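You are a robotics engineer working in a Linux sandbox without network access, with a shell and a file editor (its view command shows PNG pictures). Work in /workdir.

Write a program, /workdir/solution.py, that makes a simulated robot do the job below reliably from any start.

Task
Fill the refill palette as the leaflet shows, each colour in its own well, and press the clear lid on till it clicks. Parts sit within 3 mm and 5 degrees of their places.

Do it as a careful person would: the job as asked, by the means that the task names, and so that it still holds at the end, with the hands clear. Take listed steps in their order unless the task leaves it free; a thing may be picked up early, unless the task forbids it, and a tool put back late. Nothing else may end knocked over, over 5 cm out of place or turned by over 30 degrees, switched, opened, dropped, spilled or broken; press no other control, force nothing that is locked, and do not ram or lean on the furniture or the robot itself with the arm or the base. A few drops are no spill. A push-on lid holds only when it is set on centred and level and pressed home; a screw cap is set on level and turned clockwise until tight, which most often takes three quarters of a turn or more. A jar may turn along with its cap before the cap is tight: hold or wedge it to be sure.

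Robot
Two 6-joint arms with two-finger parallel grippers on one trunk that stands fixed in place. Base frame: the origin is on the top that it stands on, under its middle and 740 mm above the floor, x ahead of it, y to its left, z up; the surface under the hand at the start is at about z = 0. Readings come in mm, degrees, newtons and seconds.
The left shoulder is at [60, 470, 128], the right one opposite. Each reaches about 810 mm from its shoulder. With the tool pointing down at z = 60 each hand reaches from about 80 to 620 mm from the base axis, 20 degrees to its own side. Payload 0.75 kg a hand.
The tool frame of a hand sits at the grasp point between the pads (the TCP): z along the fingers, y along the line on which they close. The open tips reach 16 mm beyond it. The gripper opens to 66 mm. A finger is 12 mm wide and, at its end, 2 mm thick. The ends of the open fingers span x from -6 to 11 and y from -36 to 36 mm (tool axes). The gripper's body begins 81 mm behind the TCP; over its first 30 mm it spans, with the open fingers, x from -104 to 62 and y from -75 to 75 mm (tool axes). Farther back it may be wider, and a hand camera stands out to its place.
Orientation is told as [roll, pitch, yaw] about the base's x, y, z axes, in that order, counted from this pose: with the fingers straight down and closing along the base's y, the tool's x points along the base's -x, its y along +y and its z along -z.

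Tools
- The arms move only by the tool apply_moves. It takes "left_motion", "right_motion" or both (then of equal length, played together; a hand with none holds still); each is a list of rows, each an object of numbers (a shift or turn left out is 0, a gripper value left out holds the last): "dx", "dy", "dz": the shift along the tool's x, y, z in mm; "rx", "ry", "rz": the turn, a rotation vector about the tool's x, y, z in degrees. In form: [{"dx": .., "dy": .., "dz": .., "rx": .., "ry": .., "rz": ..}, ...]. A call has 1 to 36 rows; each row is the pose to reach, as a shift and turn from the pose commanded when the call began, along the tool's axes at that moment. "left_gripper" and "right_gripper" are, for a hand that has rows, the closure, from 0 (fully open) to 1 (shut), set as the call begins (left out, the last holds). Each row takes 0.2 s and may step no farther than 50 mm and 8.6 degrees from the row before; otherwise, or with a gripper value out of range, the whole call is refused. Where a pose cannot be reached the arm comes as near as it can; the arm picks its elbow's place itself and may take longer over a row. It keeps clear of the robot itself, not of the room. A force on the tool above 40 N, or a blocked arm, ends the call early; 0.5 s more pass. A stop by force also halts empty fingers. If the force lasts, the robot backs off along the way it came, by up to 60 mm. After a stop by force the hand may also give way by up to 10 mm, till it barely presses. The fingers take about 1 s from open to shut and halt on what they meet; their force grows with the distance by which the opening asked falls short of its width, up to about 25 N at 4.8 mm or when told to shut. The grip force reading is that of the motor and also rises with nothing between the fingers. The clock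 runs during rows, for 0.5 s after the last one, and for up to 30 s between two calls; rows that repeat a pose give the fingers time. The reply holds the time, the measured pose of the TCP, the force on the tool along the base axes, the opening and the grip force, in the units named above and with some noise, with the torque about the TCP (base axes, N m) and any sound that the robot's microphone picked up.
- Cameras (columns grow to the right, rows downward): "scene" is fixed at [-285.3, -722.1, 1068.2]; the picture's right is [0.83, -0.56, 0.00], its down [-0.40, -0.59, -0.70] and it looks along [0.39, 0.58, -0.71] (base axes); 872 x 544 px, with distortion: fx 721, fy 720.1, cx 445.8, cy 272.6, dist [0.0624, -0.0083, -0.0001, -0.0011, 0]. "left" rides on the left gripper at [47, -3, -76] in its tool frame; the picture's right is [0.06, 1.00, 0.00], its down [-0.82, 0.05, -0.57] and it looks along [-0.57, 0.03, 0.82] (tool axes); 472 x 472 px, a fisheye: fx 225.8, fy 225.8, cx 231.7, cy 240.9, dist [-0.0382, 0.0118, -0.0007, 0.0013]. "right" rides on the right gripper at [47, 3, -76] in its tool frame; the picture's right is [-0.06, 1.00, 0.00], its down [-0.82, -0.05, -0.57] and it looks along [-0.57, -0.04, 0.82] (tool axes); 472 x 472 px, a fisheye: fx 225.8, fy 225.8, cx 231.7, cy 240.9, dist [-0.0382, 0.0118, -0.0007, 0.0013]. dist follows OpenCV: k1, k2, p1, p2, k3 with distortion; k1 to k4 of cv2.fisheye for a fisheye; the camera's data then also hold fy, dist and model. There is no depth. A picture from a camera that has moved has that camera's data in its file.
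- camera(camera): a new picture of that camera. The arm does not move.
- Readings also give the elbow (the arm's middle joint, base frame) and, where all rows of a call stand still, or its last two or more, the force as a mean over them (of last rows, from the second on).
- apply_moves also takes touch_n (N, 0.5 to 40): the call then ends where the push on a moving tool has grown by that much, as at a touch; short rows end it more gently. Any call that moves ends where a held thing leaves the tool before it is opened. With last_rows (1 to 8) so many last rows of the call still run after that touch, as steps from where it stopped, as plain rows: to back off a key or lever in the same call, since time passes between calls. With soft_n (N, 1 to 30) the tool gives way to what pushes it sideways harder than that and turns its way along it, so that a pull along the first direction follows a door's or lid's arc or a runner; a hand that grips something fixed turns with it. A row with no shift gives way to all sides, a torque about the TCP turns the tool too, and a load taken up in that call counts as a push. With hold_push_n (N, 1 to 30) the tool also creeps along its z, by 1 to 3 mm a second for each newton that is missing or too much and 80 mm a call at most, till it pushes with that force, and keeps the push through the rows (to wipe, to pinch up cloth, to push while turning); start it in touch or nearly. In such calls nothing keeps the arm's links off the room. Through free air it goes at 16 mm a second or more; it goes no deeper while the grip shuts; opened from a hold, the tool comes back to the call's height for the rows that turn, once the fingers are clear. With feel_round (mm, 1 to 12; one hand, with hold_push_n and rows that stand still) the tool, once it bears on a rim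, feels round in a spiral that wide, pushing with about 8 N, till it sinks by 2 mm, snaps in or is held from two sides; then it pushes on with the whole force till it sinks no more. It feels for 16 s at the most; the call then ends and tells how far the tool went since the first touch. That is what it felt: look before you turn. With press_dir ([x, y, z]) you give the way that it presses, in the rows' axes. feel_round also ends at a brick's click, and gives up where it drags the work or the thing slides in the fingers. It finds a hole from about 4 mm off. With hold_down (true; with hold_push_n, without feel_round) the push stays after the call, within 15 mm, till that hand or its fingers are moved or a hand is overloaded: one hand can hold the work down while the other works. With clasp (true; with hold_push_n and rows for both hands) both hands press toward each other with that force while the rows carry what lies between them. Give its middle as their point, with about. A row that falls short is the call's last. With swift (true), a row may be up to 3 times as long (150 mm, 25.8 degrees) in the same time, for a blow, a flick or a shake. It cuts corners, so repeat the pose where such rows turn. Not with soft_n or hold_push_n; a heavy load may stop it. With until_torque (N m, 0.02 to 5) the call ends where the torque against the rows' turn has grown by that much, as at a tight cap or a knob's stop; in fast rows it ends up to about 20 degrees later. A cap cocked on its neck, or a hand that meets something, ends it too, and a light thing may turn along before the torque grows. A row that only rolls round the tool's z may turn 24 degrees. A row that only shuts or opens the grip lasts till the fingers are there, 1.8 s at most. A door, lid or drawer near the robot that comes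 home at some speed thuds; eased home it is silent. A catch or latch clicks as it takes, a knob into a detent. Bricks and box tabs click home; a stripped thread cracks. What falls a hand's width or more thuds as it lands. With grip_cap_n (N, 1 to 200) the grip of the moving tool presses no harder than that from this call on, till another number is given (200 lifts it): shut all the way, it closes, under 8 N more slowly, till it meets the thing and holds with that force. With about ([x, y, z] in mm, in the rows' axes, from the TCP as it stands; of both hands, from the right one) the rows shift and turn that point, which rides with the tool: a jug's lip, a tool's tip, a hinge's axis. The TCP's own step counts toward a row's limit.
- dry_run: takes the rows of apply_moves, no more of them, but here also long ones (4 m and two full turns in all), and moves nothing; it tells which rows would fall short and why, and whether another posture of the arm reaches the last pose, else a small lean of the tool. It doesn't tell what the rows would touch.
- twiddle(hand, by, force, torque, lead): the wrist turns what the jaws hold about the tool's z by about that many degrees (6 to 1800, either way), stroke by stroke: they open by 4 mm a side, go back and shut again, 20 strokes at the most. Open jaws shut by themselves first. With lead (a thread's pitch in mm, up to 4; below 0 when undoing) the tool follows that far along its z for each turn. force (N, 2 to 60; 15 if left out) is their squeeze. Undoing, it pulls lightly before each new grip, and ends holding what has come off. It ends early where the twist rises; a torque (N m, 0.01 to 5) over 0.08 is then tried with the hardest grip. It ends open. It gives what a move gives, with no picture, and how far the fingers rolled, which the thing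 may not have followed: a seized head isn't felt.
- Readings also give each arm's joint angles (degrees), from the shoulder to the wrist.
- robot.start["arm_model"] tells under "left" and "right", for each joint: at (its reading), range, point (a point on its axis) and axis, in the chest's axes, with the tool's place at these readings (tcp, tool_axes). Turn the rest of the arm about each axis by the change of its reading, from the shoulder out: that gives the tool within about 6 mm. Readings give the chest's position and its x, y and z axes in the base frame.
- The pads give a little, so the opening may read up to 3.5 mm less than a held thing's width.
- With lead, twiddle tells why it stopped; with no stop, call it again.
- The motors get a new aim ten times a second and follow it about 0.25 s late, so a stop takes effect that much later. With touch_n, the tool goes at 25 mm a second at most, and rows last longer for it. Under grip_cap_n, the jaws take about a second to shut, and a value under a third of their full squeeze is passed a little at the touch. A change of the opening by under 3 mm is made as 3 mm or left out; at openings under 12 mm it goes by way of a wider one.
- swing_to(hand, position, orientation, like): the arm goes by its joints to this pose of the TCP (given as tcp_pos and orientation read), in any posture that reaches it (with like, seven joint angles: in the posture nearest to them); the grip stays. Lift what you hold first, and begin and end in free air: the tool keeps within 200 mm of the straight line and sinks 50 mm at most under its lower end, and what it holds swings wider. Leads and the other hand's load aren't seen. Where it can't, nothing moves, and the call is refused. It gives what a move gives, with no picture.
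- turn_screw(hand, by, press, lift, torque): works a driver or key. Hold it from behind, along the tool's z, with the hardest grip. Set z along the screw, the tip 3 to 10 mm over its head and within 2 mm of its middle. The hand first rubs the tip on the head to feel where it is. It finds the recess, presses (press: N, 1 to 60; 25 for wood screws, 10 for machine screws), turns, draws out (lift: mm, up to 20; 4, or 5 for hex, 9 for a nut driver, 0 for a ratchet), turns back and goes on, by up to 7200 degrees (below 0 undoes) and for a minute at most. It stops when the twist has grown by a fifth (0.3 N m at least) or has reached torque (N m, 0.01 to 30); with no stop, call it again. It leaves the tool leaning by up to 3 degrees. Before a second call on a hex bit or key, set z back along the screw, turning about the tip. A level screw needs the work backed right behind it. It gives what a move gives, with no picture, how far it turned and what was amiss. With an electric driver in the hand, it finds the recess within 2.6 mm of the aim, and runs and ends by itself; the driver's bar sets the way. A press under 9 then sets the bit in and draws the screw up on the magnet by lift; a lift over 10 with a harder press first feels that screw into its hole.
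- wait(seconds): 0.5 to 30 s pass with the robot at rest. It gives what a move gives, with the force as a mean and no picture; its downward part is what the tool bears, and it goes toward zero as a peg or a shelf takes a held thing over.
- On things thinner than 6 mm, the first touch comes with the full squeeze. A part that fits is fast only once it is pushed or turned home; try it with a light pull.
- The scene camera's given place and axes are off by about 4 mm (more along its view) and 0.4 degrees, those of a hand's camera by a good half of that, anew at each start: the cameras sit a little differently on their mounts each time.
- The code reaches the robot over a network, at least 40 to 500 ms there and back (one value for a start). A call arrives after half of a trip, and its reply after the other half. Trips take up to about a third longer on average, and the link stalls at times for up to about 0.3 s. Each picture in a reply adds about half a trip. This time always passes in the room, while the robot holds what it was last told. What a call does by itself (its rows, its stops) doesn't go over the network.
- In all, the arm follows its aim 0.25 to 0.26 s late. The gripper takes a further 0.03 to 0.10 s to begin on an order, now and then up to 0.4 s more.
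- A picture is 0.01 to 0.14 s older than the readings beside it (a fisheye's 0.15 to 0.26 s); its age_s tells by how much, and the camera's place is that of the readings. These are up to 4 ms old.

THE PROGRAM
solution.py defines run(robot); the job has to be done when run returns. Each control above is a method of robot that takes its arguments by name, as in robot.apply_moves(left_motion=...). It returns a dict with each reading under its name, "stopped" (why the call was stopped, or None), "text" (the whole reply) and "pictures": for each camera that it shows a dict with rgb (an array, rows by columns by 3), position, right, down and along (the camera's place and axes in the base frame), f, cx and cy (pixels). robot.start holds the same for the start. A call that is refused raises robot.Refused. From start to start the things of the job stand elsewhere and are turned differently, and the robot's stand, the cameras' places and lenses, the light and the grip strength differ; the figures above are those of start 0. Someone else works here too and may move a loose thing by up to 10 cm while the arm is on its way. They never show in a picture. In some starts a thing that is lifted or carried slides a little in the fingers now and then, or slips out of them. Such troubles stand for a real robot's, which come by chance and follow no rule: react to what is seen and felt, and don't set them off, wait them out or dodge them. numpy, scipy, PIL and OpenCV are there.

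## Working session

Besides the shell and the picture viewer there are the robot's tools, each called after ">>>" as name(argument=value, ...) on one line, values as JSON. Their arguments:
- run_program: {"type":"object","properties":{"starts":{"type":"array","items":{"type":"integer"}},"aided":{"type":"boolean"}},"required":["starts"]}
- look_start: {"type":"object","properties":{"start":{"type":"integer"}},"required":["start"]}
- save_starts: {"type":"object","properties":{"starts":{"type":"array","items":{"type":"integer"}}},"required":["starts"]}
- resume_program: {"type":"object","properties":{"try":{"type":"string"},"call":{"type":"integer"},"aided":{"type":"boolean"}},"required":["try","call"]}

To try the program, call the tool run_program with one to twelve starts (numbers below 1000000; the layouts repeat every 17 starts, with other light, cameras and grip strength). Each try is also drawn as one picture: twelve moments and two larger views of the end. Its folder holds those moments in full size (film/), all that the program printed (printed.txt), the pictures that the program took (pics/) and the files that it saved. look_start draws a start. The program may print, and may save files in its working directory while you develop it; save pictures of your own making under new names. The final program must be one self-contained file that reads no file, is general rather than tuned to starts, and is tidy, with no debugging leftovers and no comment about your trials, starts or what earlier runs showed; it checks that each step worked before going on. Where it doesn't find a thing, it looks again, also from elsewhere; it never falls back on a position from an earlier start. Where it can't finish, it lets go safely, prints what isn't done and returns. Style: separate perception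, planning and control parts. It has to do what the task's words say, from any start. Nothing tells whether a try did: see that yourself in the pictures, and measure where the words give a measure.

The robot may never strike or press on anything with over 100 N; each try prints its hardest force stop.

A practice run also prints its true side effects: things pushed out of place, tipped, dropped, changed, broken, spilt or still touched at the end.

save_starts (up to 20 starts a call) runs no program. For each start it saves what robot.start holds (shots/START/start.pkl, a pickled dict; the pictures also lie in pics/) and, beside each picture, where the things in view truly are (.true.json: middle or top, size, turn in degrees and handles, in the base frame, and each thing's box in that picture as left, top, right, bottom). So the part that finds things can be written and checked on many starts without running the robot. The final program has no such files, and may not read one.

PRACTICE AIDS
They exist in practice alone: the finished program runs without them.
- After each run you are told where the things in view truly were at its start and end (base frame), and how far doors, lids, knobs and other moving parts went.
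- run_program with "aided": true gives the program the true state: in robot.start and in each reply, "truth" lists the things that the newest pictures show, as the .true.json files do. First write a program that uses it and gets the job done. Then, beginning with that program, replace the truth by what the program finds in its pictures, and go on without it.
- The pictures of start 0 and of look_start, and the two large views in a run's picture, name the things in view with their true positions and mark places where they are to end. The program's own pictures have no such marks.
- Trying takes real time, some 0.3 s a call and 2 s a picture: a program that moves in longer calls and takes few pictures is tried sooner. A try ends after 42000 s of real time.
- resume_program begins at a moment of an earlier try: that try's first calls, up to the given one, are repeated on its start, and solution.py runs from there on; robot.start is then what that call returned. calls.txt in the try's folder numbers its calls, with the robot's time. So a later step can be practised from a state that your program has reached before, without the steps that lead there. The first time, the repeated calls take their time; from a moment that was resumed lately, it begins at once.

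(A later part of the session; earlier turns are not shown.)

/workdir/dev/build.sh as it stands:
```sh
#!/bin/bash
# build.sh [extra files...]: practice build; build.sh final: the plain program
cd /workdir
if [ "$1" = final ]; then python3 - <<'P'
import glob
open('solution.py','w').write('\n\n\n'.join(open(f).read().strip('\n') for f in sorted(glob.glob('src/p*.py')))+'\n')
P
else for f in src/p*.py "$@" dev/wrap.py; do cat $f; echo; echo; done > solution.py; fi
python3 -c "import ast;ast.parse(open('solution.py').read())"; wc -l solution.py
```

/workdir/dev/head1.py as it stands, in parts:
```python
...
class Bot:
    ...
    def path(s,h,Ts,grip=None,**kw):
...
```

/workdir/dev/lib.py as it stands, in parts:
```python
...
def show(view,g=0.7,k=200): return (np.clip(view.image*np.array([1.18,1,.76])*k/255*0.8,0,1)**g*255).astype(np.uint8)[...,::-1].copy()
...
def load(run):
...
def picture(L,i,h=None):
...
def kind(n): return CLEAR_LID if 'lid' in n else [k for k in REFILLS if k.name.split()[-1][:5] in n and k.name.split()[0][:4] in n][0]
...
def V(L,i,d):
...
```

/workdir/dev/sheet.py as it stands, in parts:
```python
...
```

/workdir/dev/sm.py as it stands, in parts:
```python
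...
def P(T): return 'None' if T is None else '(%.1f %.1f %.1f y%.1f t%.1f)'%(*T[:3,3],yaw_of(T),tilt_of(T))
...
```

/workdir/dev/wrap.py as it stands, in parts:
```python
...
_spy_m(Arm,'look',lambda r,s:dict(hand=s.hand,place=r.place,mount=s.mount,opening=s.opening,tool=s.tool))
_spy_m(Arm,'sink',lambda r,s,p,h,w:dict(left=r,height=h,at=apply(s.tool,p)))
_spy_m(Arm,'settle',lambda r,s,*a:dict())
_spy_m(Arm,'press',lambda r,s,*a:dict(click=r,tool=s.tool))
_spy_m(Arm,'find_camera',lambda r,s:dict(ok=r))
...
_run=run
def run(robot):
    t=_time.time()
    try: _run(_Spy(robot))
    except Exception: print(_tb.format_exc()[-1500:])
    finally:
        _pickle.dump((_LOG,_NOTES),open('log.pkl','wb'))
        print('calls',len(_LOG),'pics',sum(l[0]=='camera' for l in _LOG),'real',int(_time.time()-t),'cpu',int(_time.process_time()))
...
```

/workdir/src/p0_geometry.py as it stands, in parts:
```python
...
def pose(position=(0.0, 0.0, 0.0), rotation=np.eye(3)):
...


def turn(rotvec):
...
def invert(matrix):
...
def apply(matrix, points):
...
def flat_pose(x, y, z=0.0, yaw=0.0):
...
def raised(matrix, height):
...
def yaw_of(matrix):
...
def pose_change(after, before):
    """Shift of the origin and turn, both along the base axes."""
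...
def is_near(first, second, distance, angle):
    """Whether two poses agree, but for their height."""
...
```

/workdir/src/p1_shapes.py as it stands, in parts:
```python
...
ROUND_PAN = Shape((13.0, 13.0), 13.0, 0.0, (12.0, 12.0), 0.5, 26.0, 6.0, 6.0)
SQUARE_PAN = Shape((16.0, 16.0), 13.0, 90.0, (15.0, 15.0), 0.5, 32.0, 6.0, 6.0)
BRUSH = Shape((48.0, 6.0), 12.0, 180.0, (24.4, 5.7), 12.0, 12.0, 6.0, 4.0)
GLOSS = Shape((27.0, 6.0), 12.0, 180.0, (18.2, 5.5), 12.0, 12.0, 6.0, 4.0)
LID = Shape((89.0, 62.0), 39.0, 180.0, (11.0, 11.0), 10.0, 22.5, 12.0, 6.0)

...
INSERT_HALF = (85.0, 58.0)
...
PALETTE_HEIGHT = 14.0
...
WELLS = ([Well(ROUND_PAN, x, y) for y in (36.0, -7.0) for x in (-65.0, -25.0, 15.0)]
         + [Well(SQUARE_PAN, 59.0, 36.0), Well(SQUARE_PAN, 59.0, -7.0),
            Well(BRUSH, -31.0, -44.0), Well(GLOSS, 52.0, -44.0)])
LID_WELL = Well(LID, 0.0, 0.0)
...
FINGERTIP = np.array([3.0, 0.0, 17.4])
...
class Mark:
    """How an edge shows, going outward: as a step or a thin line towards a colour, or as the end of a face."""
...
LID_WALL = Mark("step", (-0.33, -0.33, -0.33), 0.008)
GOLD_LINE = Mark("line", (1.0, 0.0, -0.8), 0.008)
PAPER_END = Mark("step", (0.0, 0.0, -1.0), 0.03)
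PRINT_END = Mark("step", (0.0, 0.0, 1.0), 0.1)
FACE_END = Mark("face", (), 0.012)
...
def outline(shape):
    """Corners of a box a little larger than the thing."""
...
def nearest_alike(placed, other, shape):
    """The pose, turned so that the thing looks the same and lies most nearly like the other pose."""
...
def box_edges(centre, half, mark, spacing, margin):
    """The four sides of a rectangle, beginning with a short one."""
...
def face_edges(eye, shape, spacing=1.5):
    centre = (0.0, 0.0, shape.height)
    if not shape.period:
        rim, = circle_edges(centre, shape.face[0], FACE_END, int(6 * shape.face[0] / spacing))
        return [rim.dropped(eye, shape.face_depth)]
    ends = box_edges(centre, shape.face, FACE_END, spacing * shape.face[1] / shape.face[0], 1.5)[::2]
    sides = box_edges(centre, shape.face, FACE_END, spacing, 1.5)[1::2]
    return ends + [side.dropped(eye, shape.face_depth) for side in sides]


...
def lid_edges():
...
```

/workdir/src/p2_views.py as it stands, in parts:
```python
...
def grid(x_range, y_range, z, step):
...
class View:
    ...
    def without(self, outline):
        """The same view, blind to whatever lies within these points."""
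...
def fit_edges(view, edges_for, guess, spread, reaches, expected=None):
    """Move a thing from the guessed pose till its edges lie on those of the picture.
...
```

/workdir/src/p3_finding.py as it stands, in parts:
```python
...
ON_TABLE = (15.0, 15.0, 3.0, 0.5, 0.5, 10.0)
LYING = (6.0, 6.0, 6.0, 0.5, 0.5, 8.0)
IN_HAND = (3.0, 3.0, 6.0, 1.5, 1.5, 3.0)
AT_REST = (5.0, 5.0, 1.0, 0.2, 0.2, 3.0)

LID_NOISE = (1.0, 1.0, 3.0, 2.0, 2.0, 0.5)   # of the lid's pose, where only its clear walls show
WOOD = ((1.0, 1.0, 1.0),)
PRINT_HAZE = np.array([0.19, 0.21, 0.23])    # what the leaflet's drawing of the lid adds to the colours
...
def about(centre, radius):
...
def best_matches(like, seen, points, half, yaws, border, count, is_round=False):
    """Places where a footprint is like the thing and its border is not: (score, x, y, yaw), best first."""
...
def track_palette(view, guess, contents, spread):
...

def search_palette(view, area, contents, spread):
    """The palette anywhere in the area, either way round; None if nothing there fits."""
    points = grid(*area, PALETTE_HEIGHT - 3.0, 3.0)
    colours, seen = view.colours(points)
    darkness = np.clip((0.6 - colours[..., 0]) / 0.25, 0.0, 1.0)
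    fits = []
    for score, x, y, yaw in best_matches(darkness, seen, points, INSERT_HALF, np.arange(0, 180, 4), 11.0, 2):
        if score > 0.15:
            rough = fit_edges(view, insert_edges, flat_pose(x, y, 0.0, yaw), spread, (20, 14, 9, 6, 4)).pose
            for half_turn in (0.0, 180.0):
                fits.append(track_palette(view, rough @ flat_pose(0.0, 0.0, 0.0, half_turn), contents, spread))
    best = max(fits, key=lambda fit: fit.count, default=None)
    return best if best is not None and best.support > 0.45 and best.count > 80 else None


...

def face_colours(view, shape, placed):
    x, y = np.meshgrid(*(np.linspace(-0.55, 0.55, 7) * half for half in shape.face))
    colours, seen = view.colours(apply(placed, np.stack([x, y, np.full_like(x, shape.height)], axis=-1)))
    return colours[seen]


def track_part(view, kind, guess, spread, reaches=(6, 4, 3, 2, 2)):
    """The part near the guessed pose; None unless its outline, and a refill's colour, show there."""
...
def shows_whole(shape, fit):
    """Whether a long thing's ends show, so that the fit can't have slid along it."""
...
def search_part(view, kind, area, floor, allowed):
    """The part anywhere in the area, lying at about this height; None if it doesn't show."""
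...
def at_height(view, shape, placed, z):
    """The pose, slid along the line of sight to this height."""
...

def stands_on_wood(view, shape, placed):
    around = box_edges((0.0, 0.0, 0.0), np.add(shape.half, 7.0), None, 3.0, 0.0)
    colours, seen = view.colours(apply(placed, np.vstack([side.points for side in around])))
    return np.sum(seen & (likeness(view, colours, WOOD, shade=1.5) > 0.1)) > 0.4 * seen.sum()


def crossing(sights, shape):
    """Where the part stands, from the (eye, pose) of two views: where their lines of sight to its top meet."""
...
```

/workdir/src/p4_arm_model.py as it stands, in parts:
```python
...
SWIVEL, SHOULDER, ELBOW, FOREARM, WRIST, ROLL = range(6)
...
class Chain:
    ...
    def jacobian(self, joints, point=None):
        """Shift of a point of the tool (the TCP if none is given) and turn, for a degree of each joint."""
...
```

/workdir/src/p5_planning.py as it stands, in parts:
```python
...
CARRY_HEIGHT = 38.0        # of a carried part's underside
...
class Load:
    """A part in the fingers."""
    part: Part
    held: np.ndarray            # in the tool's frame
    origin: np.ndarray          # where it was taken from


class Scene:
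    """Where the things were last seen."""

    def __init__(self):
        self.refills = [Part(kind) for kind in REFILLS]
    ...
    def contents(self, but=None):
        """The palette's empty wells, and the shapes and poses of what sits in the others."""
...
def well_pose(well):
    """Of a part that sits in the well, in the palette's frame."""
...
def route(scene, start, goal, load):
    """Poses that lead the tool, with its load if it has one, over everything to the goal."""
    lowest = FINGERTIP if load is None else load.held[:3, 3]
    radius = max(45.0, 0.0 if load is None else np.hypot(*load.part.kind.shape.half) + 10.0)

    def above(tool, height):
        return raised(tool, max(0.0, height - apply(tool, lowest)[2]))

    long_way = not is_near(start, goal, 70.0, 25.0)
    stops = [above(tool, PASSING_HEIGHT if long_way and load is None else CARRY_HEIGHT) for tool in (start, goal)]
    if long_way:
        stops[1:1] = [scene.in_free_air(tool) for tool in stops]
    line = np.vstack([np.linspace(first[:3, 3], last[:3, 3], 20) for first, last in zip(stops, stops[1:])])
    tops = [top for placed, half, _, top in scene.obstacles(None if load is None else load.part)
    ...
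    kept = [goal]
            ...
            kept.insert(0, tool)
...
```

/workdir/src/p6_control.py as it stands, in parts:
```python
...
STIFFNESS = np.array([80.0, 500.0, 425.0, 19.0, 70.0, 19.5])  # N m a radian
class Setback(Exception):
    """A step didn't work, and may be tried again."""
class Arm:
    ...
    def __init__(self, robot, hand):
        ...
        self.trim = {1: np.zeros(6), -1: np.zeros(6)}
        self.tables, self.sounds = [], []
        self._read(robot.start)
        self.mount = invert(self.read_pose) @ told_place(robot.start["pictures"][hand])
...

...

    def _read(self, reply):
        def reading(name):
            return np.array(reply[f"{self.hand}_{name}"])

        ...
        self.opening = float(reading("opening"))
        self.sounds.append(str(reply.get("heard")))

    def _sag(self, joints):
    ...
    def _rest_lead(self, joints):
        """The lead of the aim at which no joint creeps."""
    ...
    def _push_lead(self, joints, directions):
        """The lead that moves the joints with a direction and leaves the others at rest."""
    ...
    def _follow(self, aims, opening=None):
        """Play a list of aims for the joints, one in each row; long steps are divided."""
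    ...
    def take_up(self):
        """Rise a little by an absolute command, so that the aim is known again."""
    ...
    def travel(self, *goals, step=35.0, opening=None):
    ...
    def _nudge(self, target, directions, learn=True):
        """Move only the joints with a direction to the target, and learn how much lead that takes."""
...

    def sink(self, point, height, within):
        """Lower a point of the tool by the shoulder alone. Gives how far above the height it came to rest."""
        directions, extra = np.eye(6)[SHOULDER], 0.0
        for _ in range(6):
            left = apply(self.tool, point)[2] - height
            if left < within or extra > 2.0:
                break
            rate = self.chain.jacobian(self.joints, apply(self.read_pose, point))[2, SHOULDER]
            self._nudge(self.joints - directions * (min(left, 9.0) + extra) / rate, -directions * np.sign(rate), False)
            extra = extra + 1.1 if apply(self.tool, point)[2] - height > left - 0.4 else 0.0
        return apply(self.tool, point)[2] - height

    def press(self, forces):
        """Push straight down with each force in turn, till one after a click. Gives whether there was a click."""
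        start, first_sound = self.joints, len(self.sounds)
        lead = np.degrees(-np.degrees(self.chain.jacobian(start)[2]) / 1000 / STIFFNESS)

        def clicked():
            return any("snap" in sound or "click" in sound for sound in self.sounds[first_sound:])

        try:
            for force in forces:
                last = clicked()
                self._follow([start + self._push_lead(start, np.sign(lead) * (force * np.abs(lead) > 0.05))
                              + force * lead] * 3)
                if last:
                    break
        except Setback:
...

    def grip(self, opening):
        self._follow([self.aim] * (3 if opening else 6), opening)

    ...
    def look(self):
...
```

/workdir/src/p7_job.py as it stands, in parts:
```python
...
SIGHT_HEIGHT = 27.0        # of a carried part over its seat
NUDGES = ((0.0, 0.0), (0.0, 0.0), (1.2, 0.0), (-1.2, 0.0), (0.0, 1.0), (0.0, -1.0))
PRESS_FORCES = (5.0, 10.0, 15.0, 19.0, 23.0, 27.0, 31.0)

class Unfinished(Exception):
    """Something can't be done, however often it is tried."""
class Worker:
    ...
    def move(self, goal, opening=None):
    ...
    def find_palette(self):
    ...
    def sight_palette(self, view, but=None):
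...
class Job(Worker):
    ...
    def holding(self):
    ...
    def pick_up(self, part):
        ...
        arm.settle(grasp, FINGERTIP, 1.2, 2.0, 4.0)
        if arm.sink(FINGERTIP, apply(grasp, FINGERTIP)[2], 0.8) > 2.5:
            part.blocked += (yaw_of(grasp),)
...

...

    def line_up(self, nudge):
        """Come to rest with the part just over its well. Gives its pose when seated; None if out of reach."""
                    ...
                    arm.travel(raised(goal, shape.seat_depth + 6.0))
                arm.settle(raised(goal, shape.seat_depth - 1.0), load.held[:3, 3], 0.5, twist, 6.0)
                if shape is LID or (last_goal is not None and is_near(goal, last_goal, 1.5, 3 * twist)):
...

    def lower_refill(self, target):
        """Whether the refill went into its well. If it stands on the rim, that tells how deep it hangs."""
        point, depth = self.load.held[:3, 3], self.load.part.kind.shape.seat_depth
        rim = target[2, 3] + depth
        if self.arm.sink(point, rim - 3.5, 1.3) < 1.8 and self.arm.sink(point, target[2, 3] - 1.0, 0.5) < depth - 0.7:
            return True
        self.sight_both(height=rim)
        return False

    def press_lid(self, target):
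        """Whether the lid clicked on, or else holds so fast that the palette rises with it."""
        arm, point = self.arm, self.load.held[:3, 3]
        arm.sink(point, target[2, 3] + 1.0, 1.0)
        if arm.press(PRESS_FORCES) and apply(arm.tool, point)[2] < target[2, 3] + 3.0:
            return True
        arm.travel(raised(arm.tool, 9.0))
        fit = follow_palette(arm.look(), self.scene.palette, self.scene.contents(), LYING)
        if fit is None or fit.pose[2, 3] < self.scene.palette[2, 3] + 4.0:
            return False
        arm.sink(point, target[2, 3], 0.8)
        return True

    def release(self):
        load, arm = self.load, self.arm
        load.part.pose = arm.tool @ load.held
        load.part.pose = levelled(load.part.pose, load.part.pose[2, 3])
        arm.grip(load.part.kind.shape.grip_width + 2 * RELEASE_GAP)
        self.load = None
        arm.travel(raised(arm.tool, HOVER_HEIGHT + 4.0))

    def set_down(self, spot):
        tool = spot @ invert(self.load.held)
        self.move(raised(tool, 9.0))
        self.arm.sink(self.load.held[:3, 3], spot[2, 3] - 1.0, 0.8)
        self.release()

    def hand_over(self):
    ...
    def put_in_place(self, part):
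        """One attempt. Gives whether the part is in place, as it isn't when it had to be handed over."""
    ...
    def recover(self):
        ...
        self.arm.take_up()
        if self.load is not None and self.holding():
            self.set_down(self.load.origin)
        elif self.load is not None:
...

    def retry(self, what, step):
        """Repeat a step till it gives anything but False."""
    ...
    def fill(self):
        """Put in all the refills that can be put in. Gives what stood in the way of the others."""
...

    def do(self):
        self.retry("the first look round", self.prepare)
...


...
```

View /tmp/a.png

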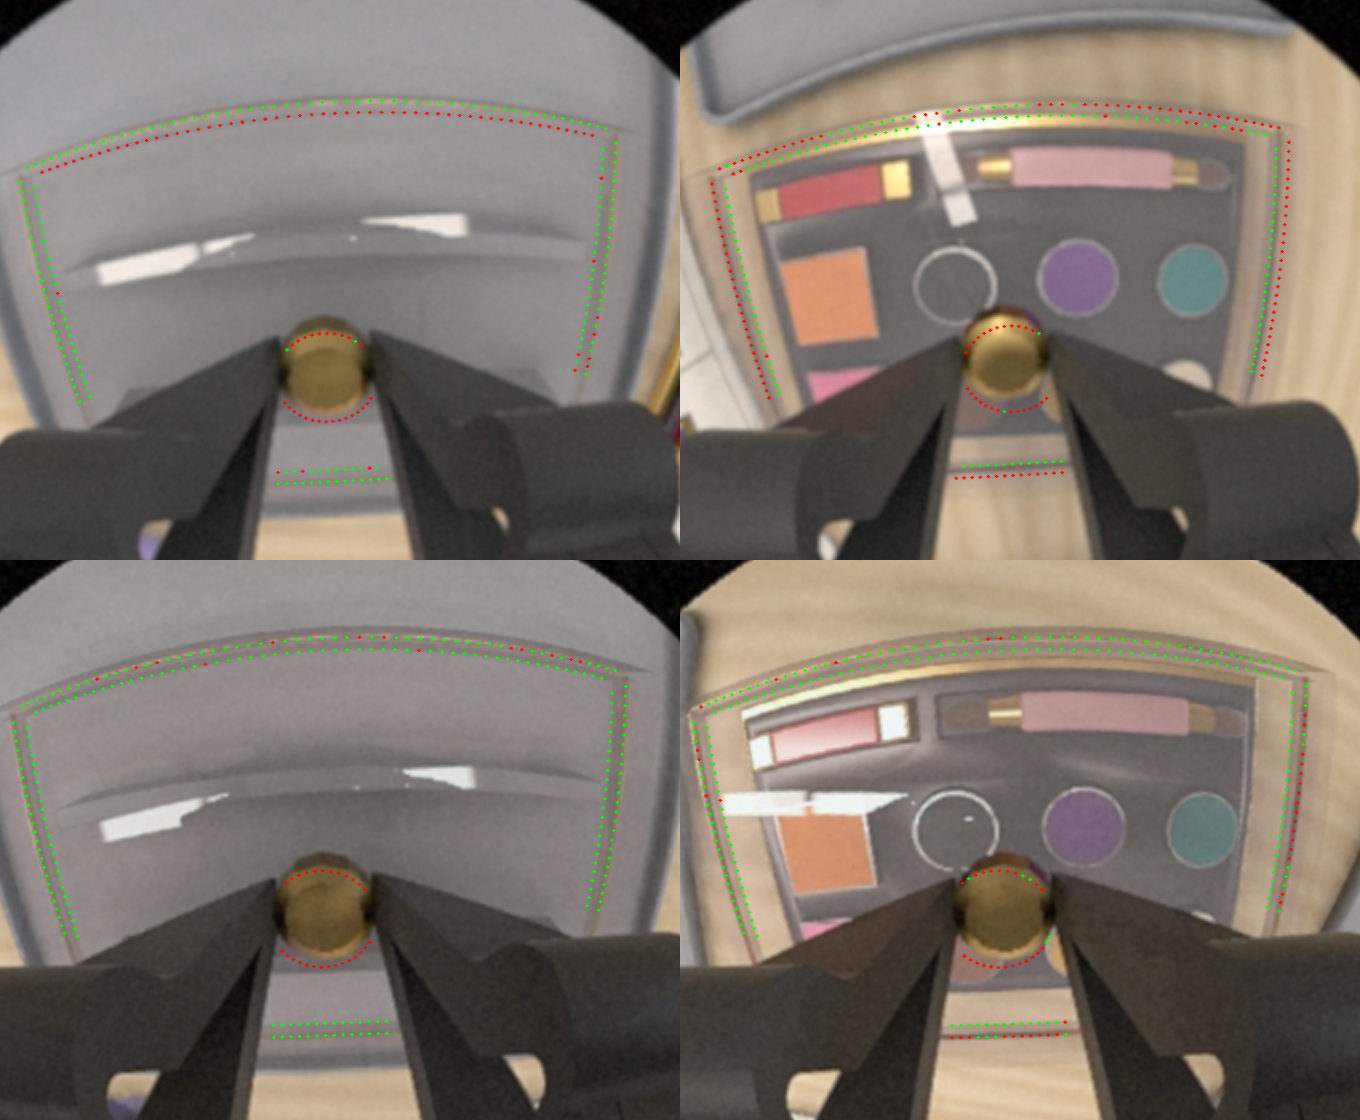

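```bash
cd /workdir && cat > /tmp/a.py <<'E'
import sys;sys.path.insert(0,'/workdir/dev')
import lib
from lib import *
from sm import P
cases=[]
for run,cs in (('015_start0',(561,564)),('015_start1',(460,463))):
    L,N=load(run);held=[d['held'] for i,t,d in N if t=='pick_up'][-1]
    for c in cs:
        d=[d for i,t,d in N if i==c and t=='look'][0];cases.append((c,V(L,c,d),d['tool'],held))
for r in sorted(os.listdir('runs')):
    if r[:3] in('012','013','014') and os.path.exists(f'runs/{r}/log.pkl'):
        L,N=load(r)
        for i,t,d in N:
            if 'lid' in str(d.get('part')) and 'held' in d and 'place' in d and d['held'] is not None: cases.append((r+t,V(L,i,d),d['tool'],d['held']))
print(len(cases))
for c,v,tool,held in cases:
  for cue in ((1,0,-.8),(.4,0,-1),(0,0,-1)):
    lib.GOLD_LINE=Mark('line',cue,.008);o=[]
    for dz in (0,3,6,9,12):
        g=tool@pose((0,0,dz))@held
        f=fit_edges(v,lambda e:lid_edges(),g,(1,1,6,1,1,2),(4,3,2,2));h=invert(tool)@f.pose
        o.append((f.count,h[0,3]-held[0,3],h[1,3]-held[1,3],h[2,3]-held[2,3],f.shares))
    b=max(o,key=lambda x:x[0]);print(c,cue,[x[0] for x in o],np.round(b[1:4],1),np.round(b[4],1))
E
python3 /tmp/a.py
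```

```text
4
561 (1, 0, -0.8) [178, 177, 178, 52, 51] [-0.  0. -0.] [1.  1.  0.8 1.  1.  0.8 0.8 0. ]
561 (0.4, 0, -1) [156, 157, 159, 59, 62] [-0.8 -0.1  0.7] [1.  1.  1.  0.  0.7 0.9 0.3 1. ]
561 (0, 0, -1) [141, 151, 150, 59, 62] [-0.8 -0.2  0.9] [1.  1.  1.  0.  0.5 0.9 0.1 1. ]
564 (1, 0, -0.8) [126, 126, 128, 133, 132] [-0.5 -0.2  7.6] [0.  0.  0.  0.4 1.  1.  1.  0.8]
564 (0.4, 0, -1) [104, 127, 170, 175, 175] [-0.4 -0.2  7.9] [1.  1.  1.  0.  1.  0.9 1.  0.7]
564 (0, 0, -1) [104, 130, 168, 176, 174] [-0.4 -0.2  7.9] [1.  1.  1.  0.  1.  0.9 1.  0.8]
460 (1, 0, -0.8) [226, 226, 151, 75, 80] [-0.  0.  0.] [1.  1.  1.  0.8 1.  1.  1.  1. ]
460 (0.4, 0, -1) [219, 219, 158, 116, 112] [-0.2  0.   0.3] [1.  1.  1.  0.7 1.  1.  0.8 1. ]
460 (0, 0, -1) [216, 215, 158, 113, 117] [-0.2  0.   0.4] [1.  1.  1.  0.7 1.  1.  0.7 1. ]
463 (1, 0, -0.8) [201, 202, 113, 104, 44] [ 0.  -0.2 -0.3] [0.9 0.3 0.4 0.9 1.  0.9 1.  1. ]
463 (0.4, 0, -1) [210, 210, 148, 96, 83] [-0.  -0.1  0.1] [0.8 1.  1.  0.6 1.  1.  1.  1. ]
463 (0, 0, -1) [204, 204, 98, 99, 91] [-0.1 -0.1  0.1] [0.8 1.  1.  0.5 1.  1.  1.  1. ]
```

```bash
cd /workdir && sed -i 's/for cue in ((1,0,-.8),(.4,0,-1),(0,0,-1)):/for cue in ((.6,0,-1),(.75,0,-1),(.9,0,-1)):/' /tmp/a.py && python3 /tmp/a.py
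```

```text
4
561 (0.6, 0, -1) [164, 166, 163, 57, 61] [0.5 0.1 0.1] [1.  1.  0.5 1.  0.8 0.8 0.8 0. ]
561 (0.75, 0, -1) [166, 166, 162, 60, 60] [0.4 0.  0.1] [1.  1.  0.5 1.  0.8 0.8 0.8 0. ]
561 (0.9, 0, -1) [169, 167, 167, 61, 60] [0.3 0.1 0. ] [1.  1.  0.5 1.  0.9 0.8 0.9 0. ]
564 (0.6, 0, -1) [101, 130, 175, 175, 174] [-0.4 -0.2  7.8] [1.  1.  1.  0.  1.  0.9 1.  0.7]
564 (0.75, 0, -1) [106, 135, 177, 178, 177] [-0.5 -0.2  7.8] [1.  1.  1.  0.  1.  0.9 1.  0.8]
564 (0.9, 0, -1) [110, 141, 182, 182, 182] [-0.5 -0.1  7.6] [1.  0.9 0.9 0.1 1.  0.9 1.  0.8]
460 (0.6, 0, -1) [215, 215, 157, 110, 110] [-0.2  0.   0.3] [1.  1.  1.  0.6 1.  1.  0.8 1. ]
460 (0.75, 0, -1) [213, 212, 141, 106, 111] [-0.2 -0.   0.2] [1.  1.  1.  0.6 1.  1.  0.9 1. ]
460 (0.9, 0, -1) [214, 213, 143, 99, 97] [-0.2 -0.   0.2] [1.  1.  1.  0.6 1.  1.  1.  1. ]
463 (0.6, 0, -1) [212, 214, 149, 152, 47] [-0.  -0.2  0. ] [0.7 1.  1.  0.7 1.  1.  1.  1. ]
463 (0.75, 0, -1) [218, 220, 155, 156, 49] [-0.  -0.2  0. ] [0.8 1.  1.  0.8 1.  1.  1.  1. ]
463 (0.9, 0, -1) [219, 218, 155, 157, 46] [-0.  -0.2 -0. ] [0.7 1.  1.  0.8 1.  1.  1.  1. ]
```

```bash
cd /workdir && cp -r src tmp/src_v2 && cat > dev/ed.py <<'E'
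def edit(p,*pairs):
    p='/workdir/src/'+[f for f in __import__('os').listdir('/workdir/src') if f.startswith(p)][0];s=open(p).read()
    for a,b in zip(pairs[::2],pairs[1::2]):
        assert s.count(a)==1,(p,s.count(a),a)
        s=s.replace(a,b)
    open(p,'w').write(s)
def between(p,first,last):
    p='/workdir/src/'+[f for f in __import__('os').listdir('/workdir/src') if f.startswith(p)][0];s=open(p).read()
    i=s.index(first);return s[i:s.index(last,i+1)] if last else s[i:]
E
python3 - <<'E'
import sys;sys.path.insert(0,'dev')
from ed import *
edit('p1','''GOLD_LINE = Mark("line", (1.0, 0.0, -0.8), 0.008)
''','''GOLD_LINE = Mark("line", (0.8, 0.0, -1.0), 0.008)
GOLD_BAND = Mark("step", (-0.3, 1.0, -0.7), 0.015)
''',
'''    ends = box_edges(centre, shape.face, FACE_END, spacing * shape.face[1] / shape.face[0], 1.5)[::2]
''','''    end_mark = FACE_END if shape is SQUARE_PAN else GOLD_BAND
    ends = box_edges(centre, shape.face, end_mark, spacing * shape.face[1] / shape.face[0], 1.5)[::2]
''',
'10.0, 22.5, 12.0, 6.0)','10.0, 22.5, 16.0, 6.0)')
edit('p3',
'''IN_HAND = (3.0, 3.0, 6.0, 1.5, 1.5, 3.0)
AT_REST = (5.0, 5.0, 1.0, 0.2, 0.2, 3.0)

LID_NOISE = (1.0, 1.0, 3.0, 2.0, 2.0, 0.5)   # of the lid's pose, where only its clear walls show
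''','''IN_HAND = (2.0, 2.0, 6.0, 1.0, 1.0, 2.0)
AT_REST = (5.0, 5.0, 1.0, 0.2, 0.2, 3.0)
SLIDE = np.array([0.6, 0.6, 3.0])            # of a part in the fingers, sideways and down

''',
between('p3','def search_palette','def face_colours'),
'''def home_in_on_palette(view, guess, contents, spread):
    """Fits of the palette, either way round, from a rough guess."""
    rough = fit_edges(view, insert_edges, guess, spread, (20, 14, 9, 6, 4)).pose
    return [track_palette(view, rough @ flat_pose(0.0, 0.0, 0.0, half_turn), contents, spread) for half_turn in (0, 180)]


def best_palette(fits):
    return max((fit for fit in fits if fit.support > 0.52 and fit.count > 70), key=lambda fit: fit.count, default=None)


def search_palette(view, area, contents, spread):
    """The palette anywhere in the area; None if nothing there fits. An end of it may be hidden."""
    points = grid(*area, PALETTE_HEIGHT - 3.0, 3.0)
    colours, seen = view.colours(points)
    darkness = np.clip((0.6 - colours[..., 0]) / 0.25, 0.0, 1.0)
    guesses = [flat_pose(x, y, 0.0, yaw) @ pose((along, 0.0, 0.0))
               for score, x, y, yaw in best_matches(darkness, seen, points, INSERT_HALF, np.arange(0, 180, 4), 11.0, 2)
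               for along in (0.0, -30.0, 30.0) if score > 0.15]
    return best_palette(fit for guess in guesses for fit in home_in_on_palette(view, guess, contents, spread))


def follow_palette(view, last, contents):
    """The palette where it last lay, or else nearby; None if it doesn't show."""
    fits = [track_palette(view, last, contents, AT_REST)]
    if fits[0].support < 0.65:
        spread = np.maximum(AT_REST, (15.0, 15.0, 0.0, 0.0, 0.0, 8.0))
        found = search_palette(view, about(last[:3, 3], 230.0), contents, spread)
        fits += home_in_on_palette(view, last, contents, spread) + ([] if found is None else [found])
    return best_palette(fits)


''',
'''def stands_on_wood(''','''def track_held(view, kind, expected):
    """The part in the fingers, which may have slid down in them; None if it doesn't show."""
    fits = (track_part(view, kind, raised(expected, -slide), IN_HAND, (4, 3, 2, 2))
            for slide in np.arange(0.0, kind.shape.grip_depth, 3.5))
    best = max((fit for fit in fits if fit is not None and shows_whole(kind.shape, fit)),
               key=lambda fit: fit.count, default=None)
    return best or search_part(view, kind, about(expected[:3, 3], 45.0), expected[2, 3],
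                               lambda guess: is_near(guess, expected, 25.0, 360.0))


def height_after_slide(view, shape, seen, expected):
    """Only the lid is large enough to show its distance. A refill is put where it has had to slide the least."""
    if shape is LID:
        return seen[2, 3]
    level = at_height(view, shape, seen, expected[2, 3])
    shift = pose_change(level, expected)[:3] / SLIDE
    rate = pose_change(at_height(view, shape, level, level[2, 3] + 1.0), level)[:3] / SLIDE
    return expected[2, 3] - shift @ rate / (rate @ rate)


def stands_on_wood(''')
edit('p6',
'''        self.tables, self.sounds = [], []
''','''        self.tables, self.clicked = [], False
''',
'''        self.sounds.append(str(reply.get("heard")))
''','''        self.clicked |= any(sound in str(reply.get("heard")) for sound in ("snap", "click"))
''',
between('p6','    def sink(','    def grip('),
'''    def sink(self, point, height, within):
        """Lower a point of the tool by the shoulder alone, till it is at the height or held up. Gives its lowest."""
        directions, extra, lowest = np.eye(6)[SHOULDER], 0.0, self.height_of(point)
        while lowest > height + within and extra < 2.0:
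            drop = min(self.height_of(point) - height, 9.0) + extra
            rate = self.chain.jacobian(self.joints, apply(self.read_pose, point))[2, SHOULDER]
            self._nudge(self.joints - directions * drop / rate, -directions * np.sign(rate), False)
            extra = extra + 1.1 if self.height_of(point) > lowest - 0.4 else 0.0
            lowest = min(lowest, self.height_of(point))
        return lowest

    def press(self, forces):
        """Push straight down with each force in turn, till one after a click."""
        start = self.joints
        lead = np.degrees(-np.degrees(self.chain.jacobian(start)[2]) / 1000 / STIFFNESS)
        try:
            for force in forces:
                last = self.clicked
                self._follow([start + self._push_lead(start, np.sign(lead) * (force * np.abs(lead) > 0.05))
                              + force * lead] * 3)
                if last:
                    break
        except Setback:
            self.take_up()
        self._follow([self.joints + self._rest_lead(self.joints)] * 2)

''',
'''    def _read(self, reply):
''','''    def height_of(self, point):
        return apply(self.tool, point)[2]

    def _read(self, reply):
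''')
edit('p7',
'PRESS_FORCES = (5.0, 10.0, 15.0, 19.0, 23.0, 27.0, 31.0)','PRESS_FORCES = (6.0, 12.0, 17.0, 22.0, 27.0, 32.0, 37.0)',
between('p7','        if arm.sink(FINGERTIP','    def line_up('),
'''        depth = apply(grasp, FINGERTIP)[2]
        if arm.sink(FINGERTIP, depth, 0.8) > depth + 2.5:
            part.blocked += (yaw_of(grasp),)
            raise Setback("the fingers don't get down beside it")
        self.load = Load(part, pose(apply(invert(arm.tool), part.pose[:3, 3]) * (1, 0, 1), held[:3, :3]), part.pose)
        arm.grip(0.0)
        if not self.holding() or not self.sight_load(arm.look(), arm.height_of(self.load.base)):
            raise Setback("the fingers didn't close on it")
        arm.travel(raised(arm.tool, CARRY_HEIGHT))

    def sight_load(self, view, height=None):
        """Measure how the part sits in the fingers, which centre it and square it up unless they hold it by a knob."""
        load, tool, shape = self.load, self.arm.tool, self.load.part.kind.shape
        expected = tool @ load.held
        fit = track_held(view, load.part.kind, expected)
        if fit is None:
            return False
        seen = nearest_alike(fit.pose, expected, shape)
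        seen = at_height(view, shape, seen, height_after_slide(view, shape, seen, expected) if height is None else height)
        twist = yaw_of(invert(expected) @ seen) if shape is LID else 0.0
        load.held = pose(apply(invert(tool), seen[:3, 3]) * (1, 0, 1), load.held[:3, :3] @ turn((0.0, 0.0, twist)))
        return True

    def sight_both(self, height=None):
        """Measure the carried part, at this height if that is known, and the palette below it in one picture."""
        if not self.holding():
            raise Setback("it slipped out of the fingers")
        view, shape = self.arm.look(), self.load.part.kind.shape
        self.sight_load(view, height)
        if shape is not LID:
            view = view.without(apply(self.arm.tool @ self.load.held, outline(shape)))
        if not self.sight_palette(view):
            self.find_palette()

''',
'load.held[:3, 3], 0.5, twist, 6.0)','load.base, 0.5, twist, 6.0)',
between('p7','    def lower_refill(','    def release('),
'''    def lower_refill(self, target):
        """Whether the refill went into its well. If it stands on the rim, that tells how deep it hangs."""
        arm, base = self.arm, self.load.base
        rim = target[2, 3] + self.load.part.kind.shape.seat_depth
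        lowest = arm.sink(base, rim - 3.5, 1.3)
        if lowest < rim - 1.7:
            arm.sink(base, target[2, 3] - 0.5, 1.0)
            return True
        self.sight_both(rim + arm.height_of(base) - lowest)
        return False

    def press_lid(self, target):
        """Whether the lid went over the palette's rim and is fast."""
        arm, seat = self.arm, target[2, 3]
        arm.clicked = False
        if arm.sink(self.load.base, seat + 1.0, 1.5) < seat + LID.seat_depth - 1.0 or arm.clicked:
            arm.press(PRESS_FORCES)
            if arm.clicked or self.lid_holds():
                self.scene.lid.seat = well_pose(LID_WELL)
                return True
        self.move(raised(target @ invert(self.load.held), SIGHT_HEIGHT))
        self.sight_both()
        return False

    def lid_holds(self):
        """Lift the lid a little. If the palette comes with it, it is fast, and is set down again."""
        arm, scene, pressed = self.arm, self.scene, self.arm.tool
        arm.travel(raised(pressed, 14.0))
        view, carried = arm.look(), arm.tool @ invert(pressed) @ scene.palette
        fit = best_palette(track_palette(view, guess, scene.contents(), LYING) for guess in (scene.palette, carried))
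        if fit is None or fit.pose[2, 3] < carried[2, 3] / 2:
            return False
        arm.sink(self.load.base, apply(pressed, self.load.base)[2], 0.8)
        return True

''',
'self.arm.sink(self.load.held[:3, 3], spot','self.arm.sink(self.load.base, spot',
'''        if self.load is not None and self.holding():
''','''        if self.load is not None and self.load.part.seat is None and self.holding():
''',
between('p7','    def do(self):','def run('),
'''    def finish(self):
        """One attempt at the lid, once the wells are seen to be filled."""
        if self.scene.lid.seat is not None:
            return True
        troubles = self.fill()
        if troubles:
            raise Unfinished("; ".join(troubles) + "; so the lid is left off")
        return self.put_in_place(self.scene.lid)

    def do(self):
        self.retry("the first look round", self.prepare)
        self.retry("the lid", self.finish)


''')
edit('p5','''    origin: np.ndarray          # where it was taken from
''','''    origin: np.ndarray          # where it was taken from

    @property
    def base(self):
        """The middle of its underside, in the tool's frame."""
        return self.held[:3, 3]
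''','load is None else load.held[:3, 3]','load is None else load.base')
E
sed -i "s/dict(left=r,height=h/dict(left=r-h,height=h/; s/dict(click=r,tool=s.tool)/dict(click=s.clicked,tool=s.tool)/" dev/wrap.py
cat > /tmp/a.py <<'E'
import sys;sys.path.insert(0,'/workdir/dev')
from lib import *
from sm import P
shp={s.half:s for s in (ROUND_PAN,SQUARE_PAN,BRUSH,GLOSS)}
for run in ('015_start0','015_start1'):
    L,N=load(run);look={i:d for i,t,d in N if t=='look'};FP={i:d for i,t,d in N if t=='follow_palette'}
    for k,(i,t,d) in enumerate(N):
        if t=='crossing' and N[k-1][1]=='track_part' and i in FP and ('gloss' in N[k-1][2]['part'] or 'brush' in N[k-1][2]['part']):
            kd=kind(N[k-1][2]['part']);S=[];zs=[]
            for c in (i-2,i):
                v=V(L,c,look[c]);g=[e for j,t,e in N if j==c and t=='track_part'][0]['guess'];f=track_part(v,kd,g,LYING);pal=FP[c]['fit']['pose']
                S.append((apply(invert(pal),v.eye),invert(pal)@f.pose));zs.append(f.pose[2,3])
            print(run,i,kd.name,P(d['pose']),'->',P(crossing(S,kd.shape)),np.round(zs,1))
L,N=load('015_start0');c=334
d=[d for i,t,d in N if i==c and t=='look'][0];v=V(L,c,d)
fp=[d for i,t,d in N if i==c and t=='follow_palette'][0]
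cont=([WELLS[-1]],[(shp[tuple(h)],p) for h,p in fp['seated']])
import time;t=time.time();f=follow_palette(v,fp['last'],cont);print(P(f.pose),f.support,time.time()-t);f=search_palette(v,about(fp['last'][:3,3],230),cont,ON_TABLE);print(P(f.pose),f.support)
E
python3 /tmp/a.py
```

```text
015_start0 306 brush (-29.9 -44.2 10.3 y-179.7 t0.0) -> (-29.8 -44.2 10.1 y-179.7 t0.0) [10.5 10. ]
015_start0 375 lip gloss (50.9 -43.6 13.0 y0.6 t0.1) -> (51.9 -43.7 10.6 y0.6 t0.1) [11.9 13.2]
015_start0 420 lip gloss (51.2 -43.7 13.3 y0.3 t0.2) -> (52.3 -43.7 10.6 y0.2 t0.1) [11.9 13.5]
015_start0 549 lip gloss (52.1 -43.8 9.9 y-0.5 t0.2) -> (52.0 -43.7 10.1 y-0.4 t0.2) [11.5 14.2]
015_start1 376 brush (-32.5 -43.6 9.8 y-179.9 t0.2) -> (-32.4 -43.6 9.7 y-179.9 t0.2) [9.9 8.6]
015_start1 450 lip gloss (52.0 -44.1 12.0 y0.6 t0.3) -> (52.4 -44.1 10.2 y0.1 t0.2) [13.7  9.2]
(300.1 4.1 -0.3 y-6.3 t0.1) 0.7077464788732394 1.1247916221618652
(300.1 4.1 -0.4 y-6.3 t0.3) 0.721830985915493
```

```bash
cd /workdir && python3 - <<'E'
import sys;sys.path.insert(0,'dev')
from ed import *
edit('p1','(18.2, 5.5)','(18.5, 5.5)')
edit('p7','''                return True
        self.move(raised(target @ invert(self.load.held), SIGHT_HEIGHT))
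        self.sight_both()
        return False
''','''        return self.scene.lid.seat is not None
''')
E
dev/build.sh
```

```text
1888 solution.py
```

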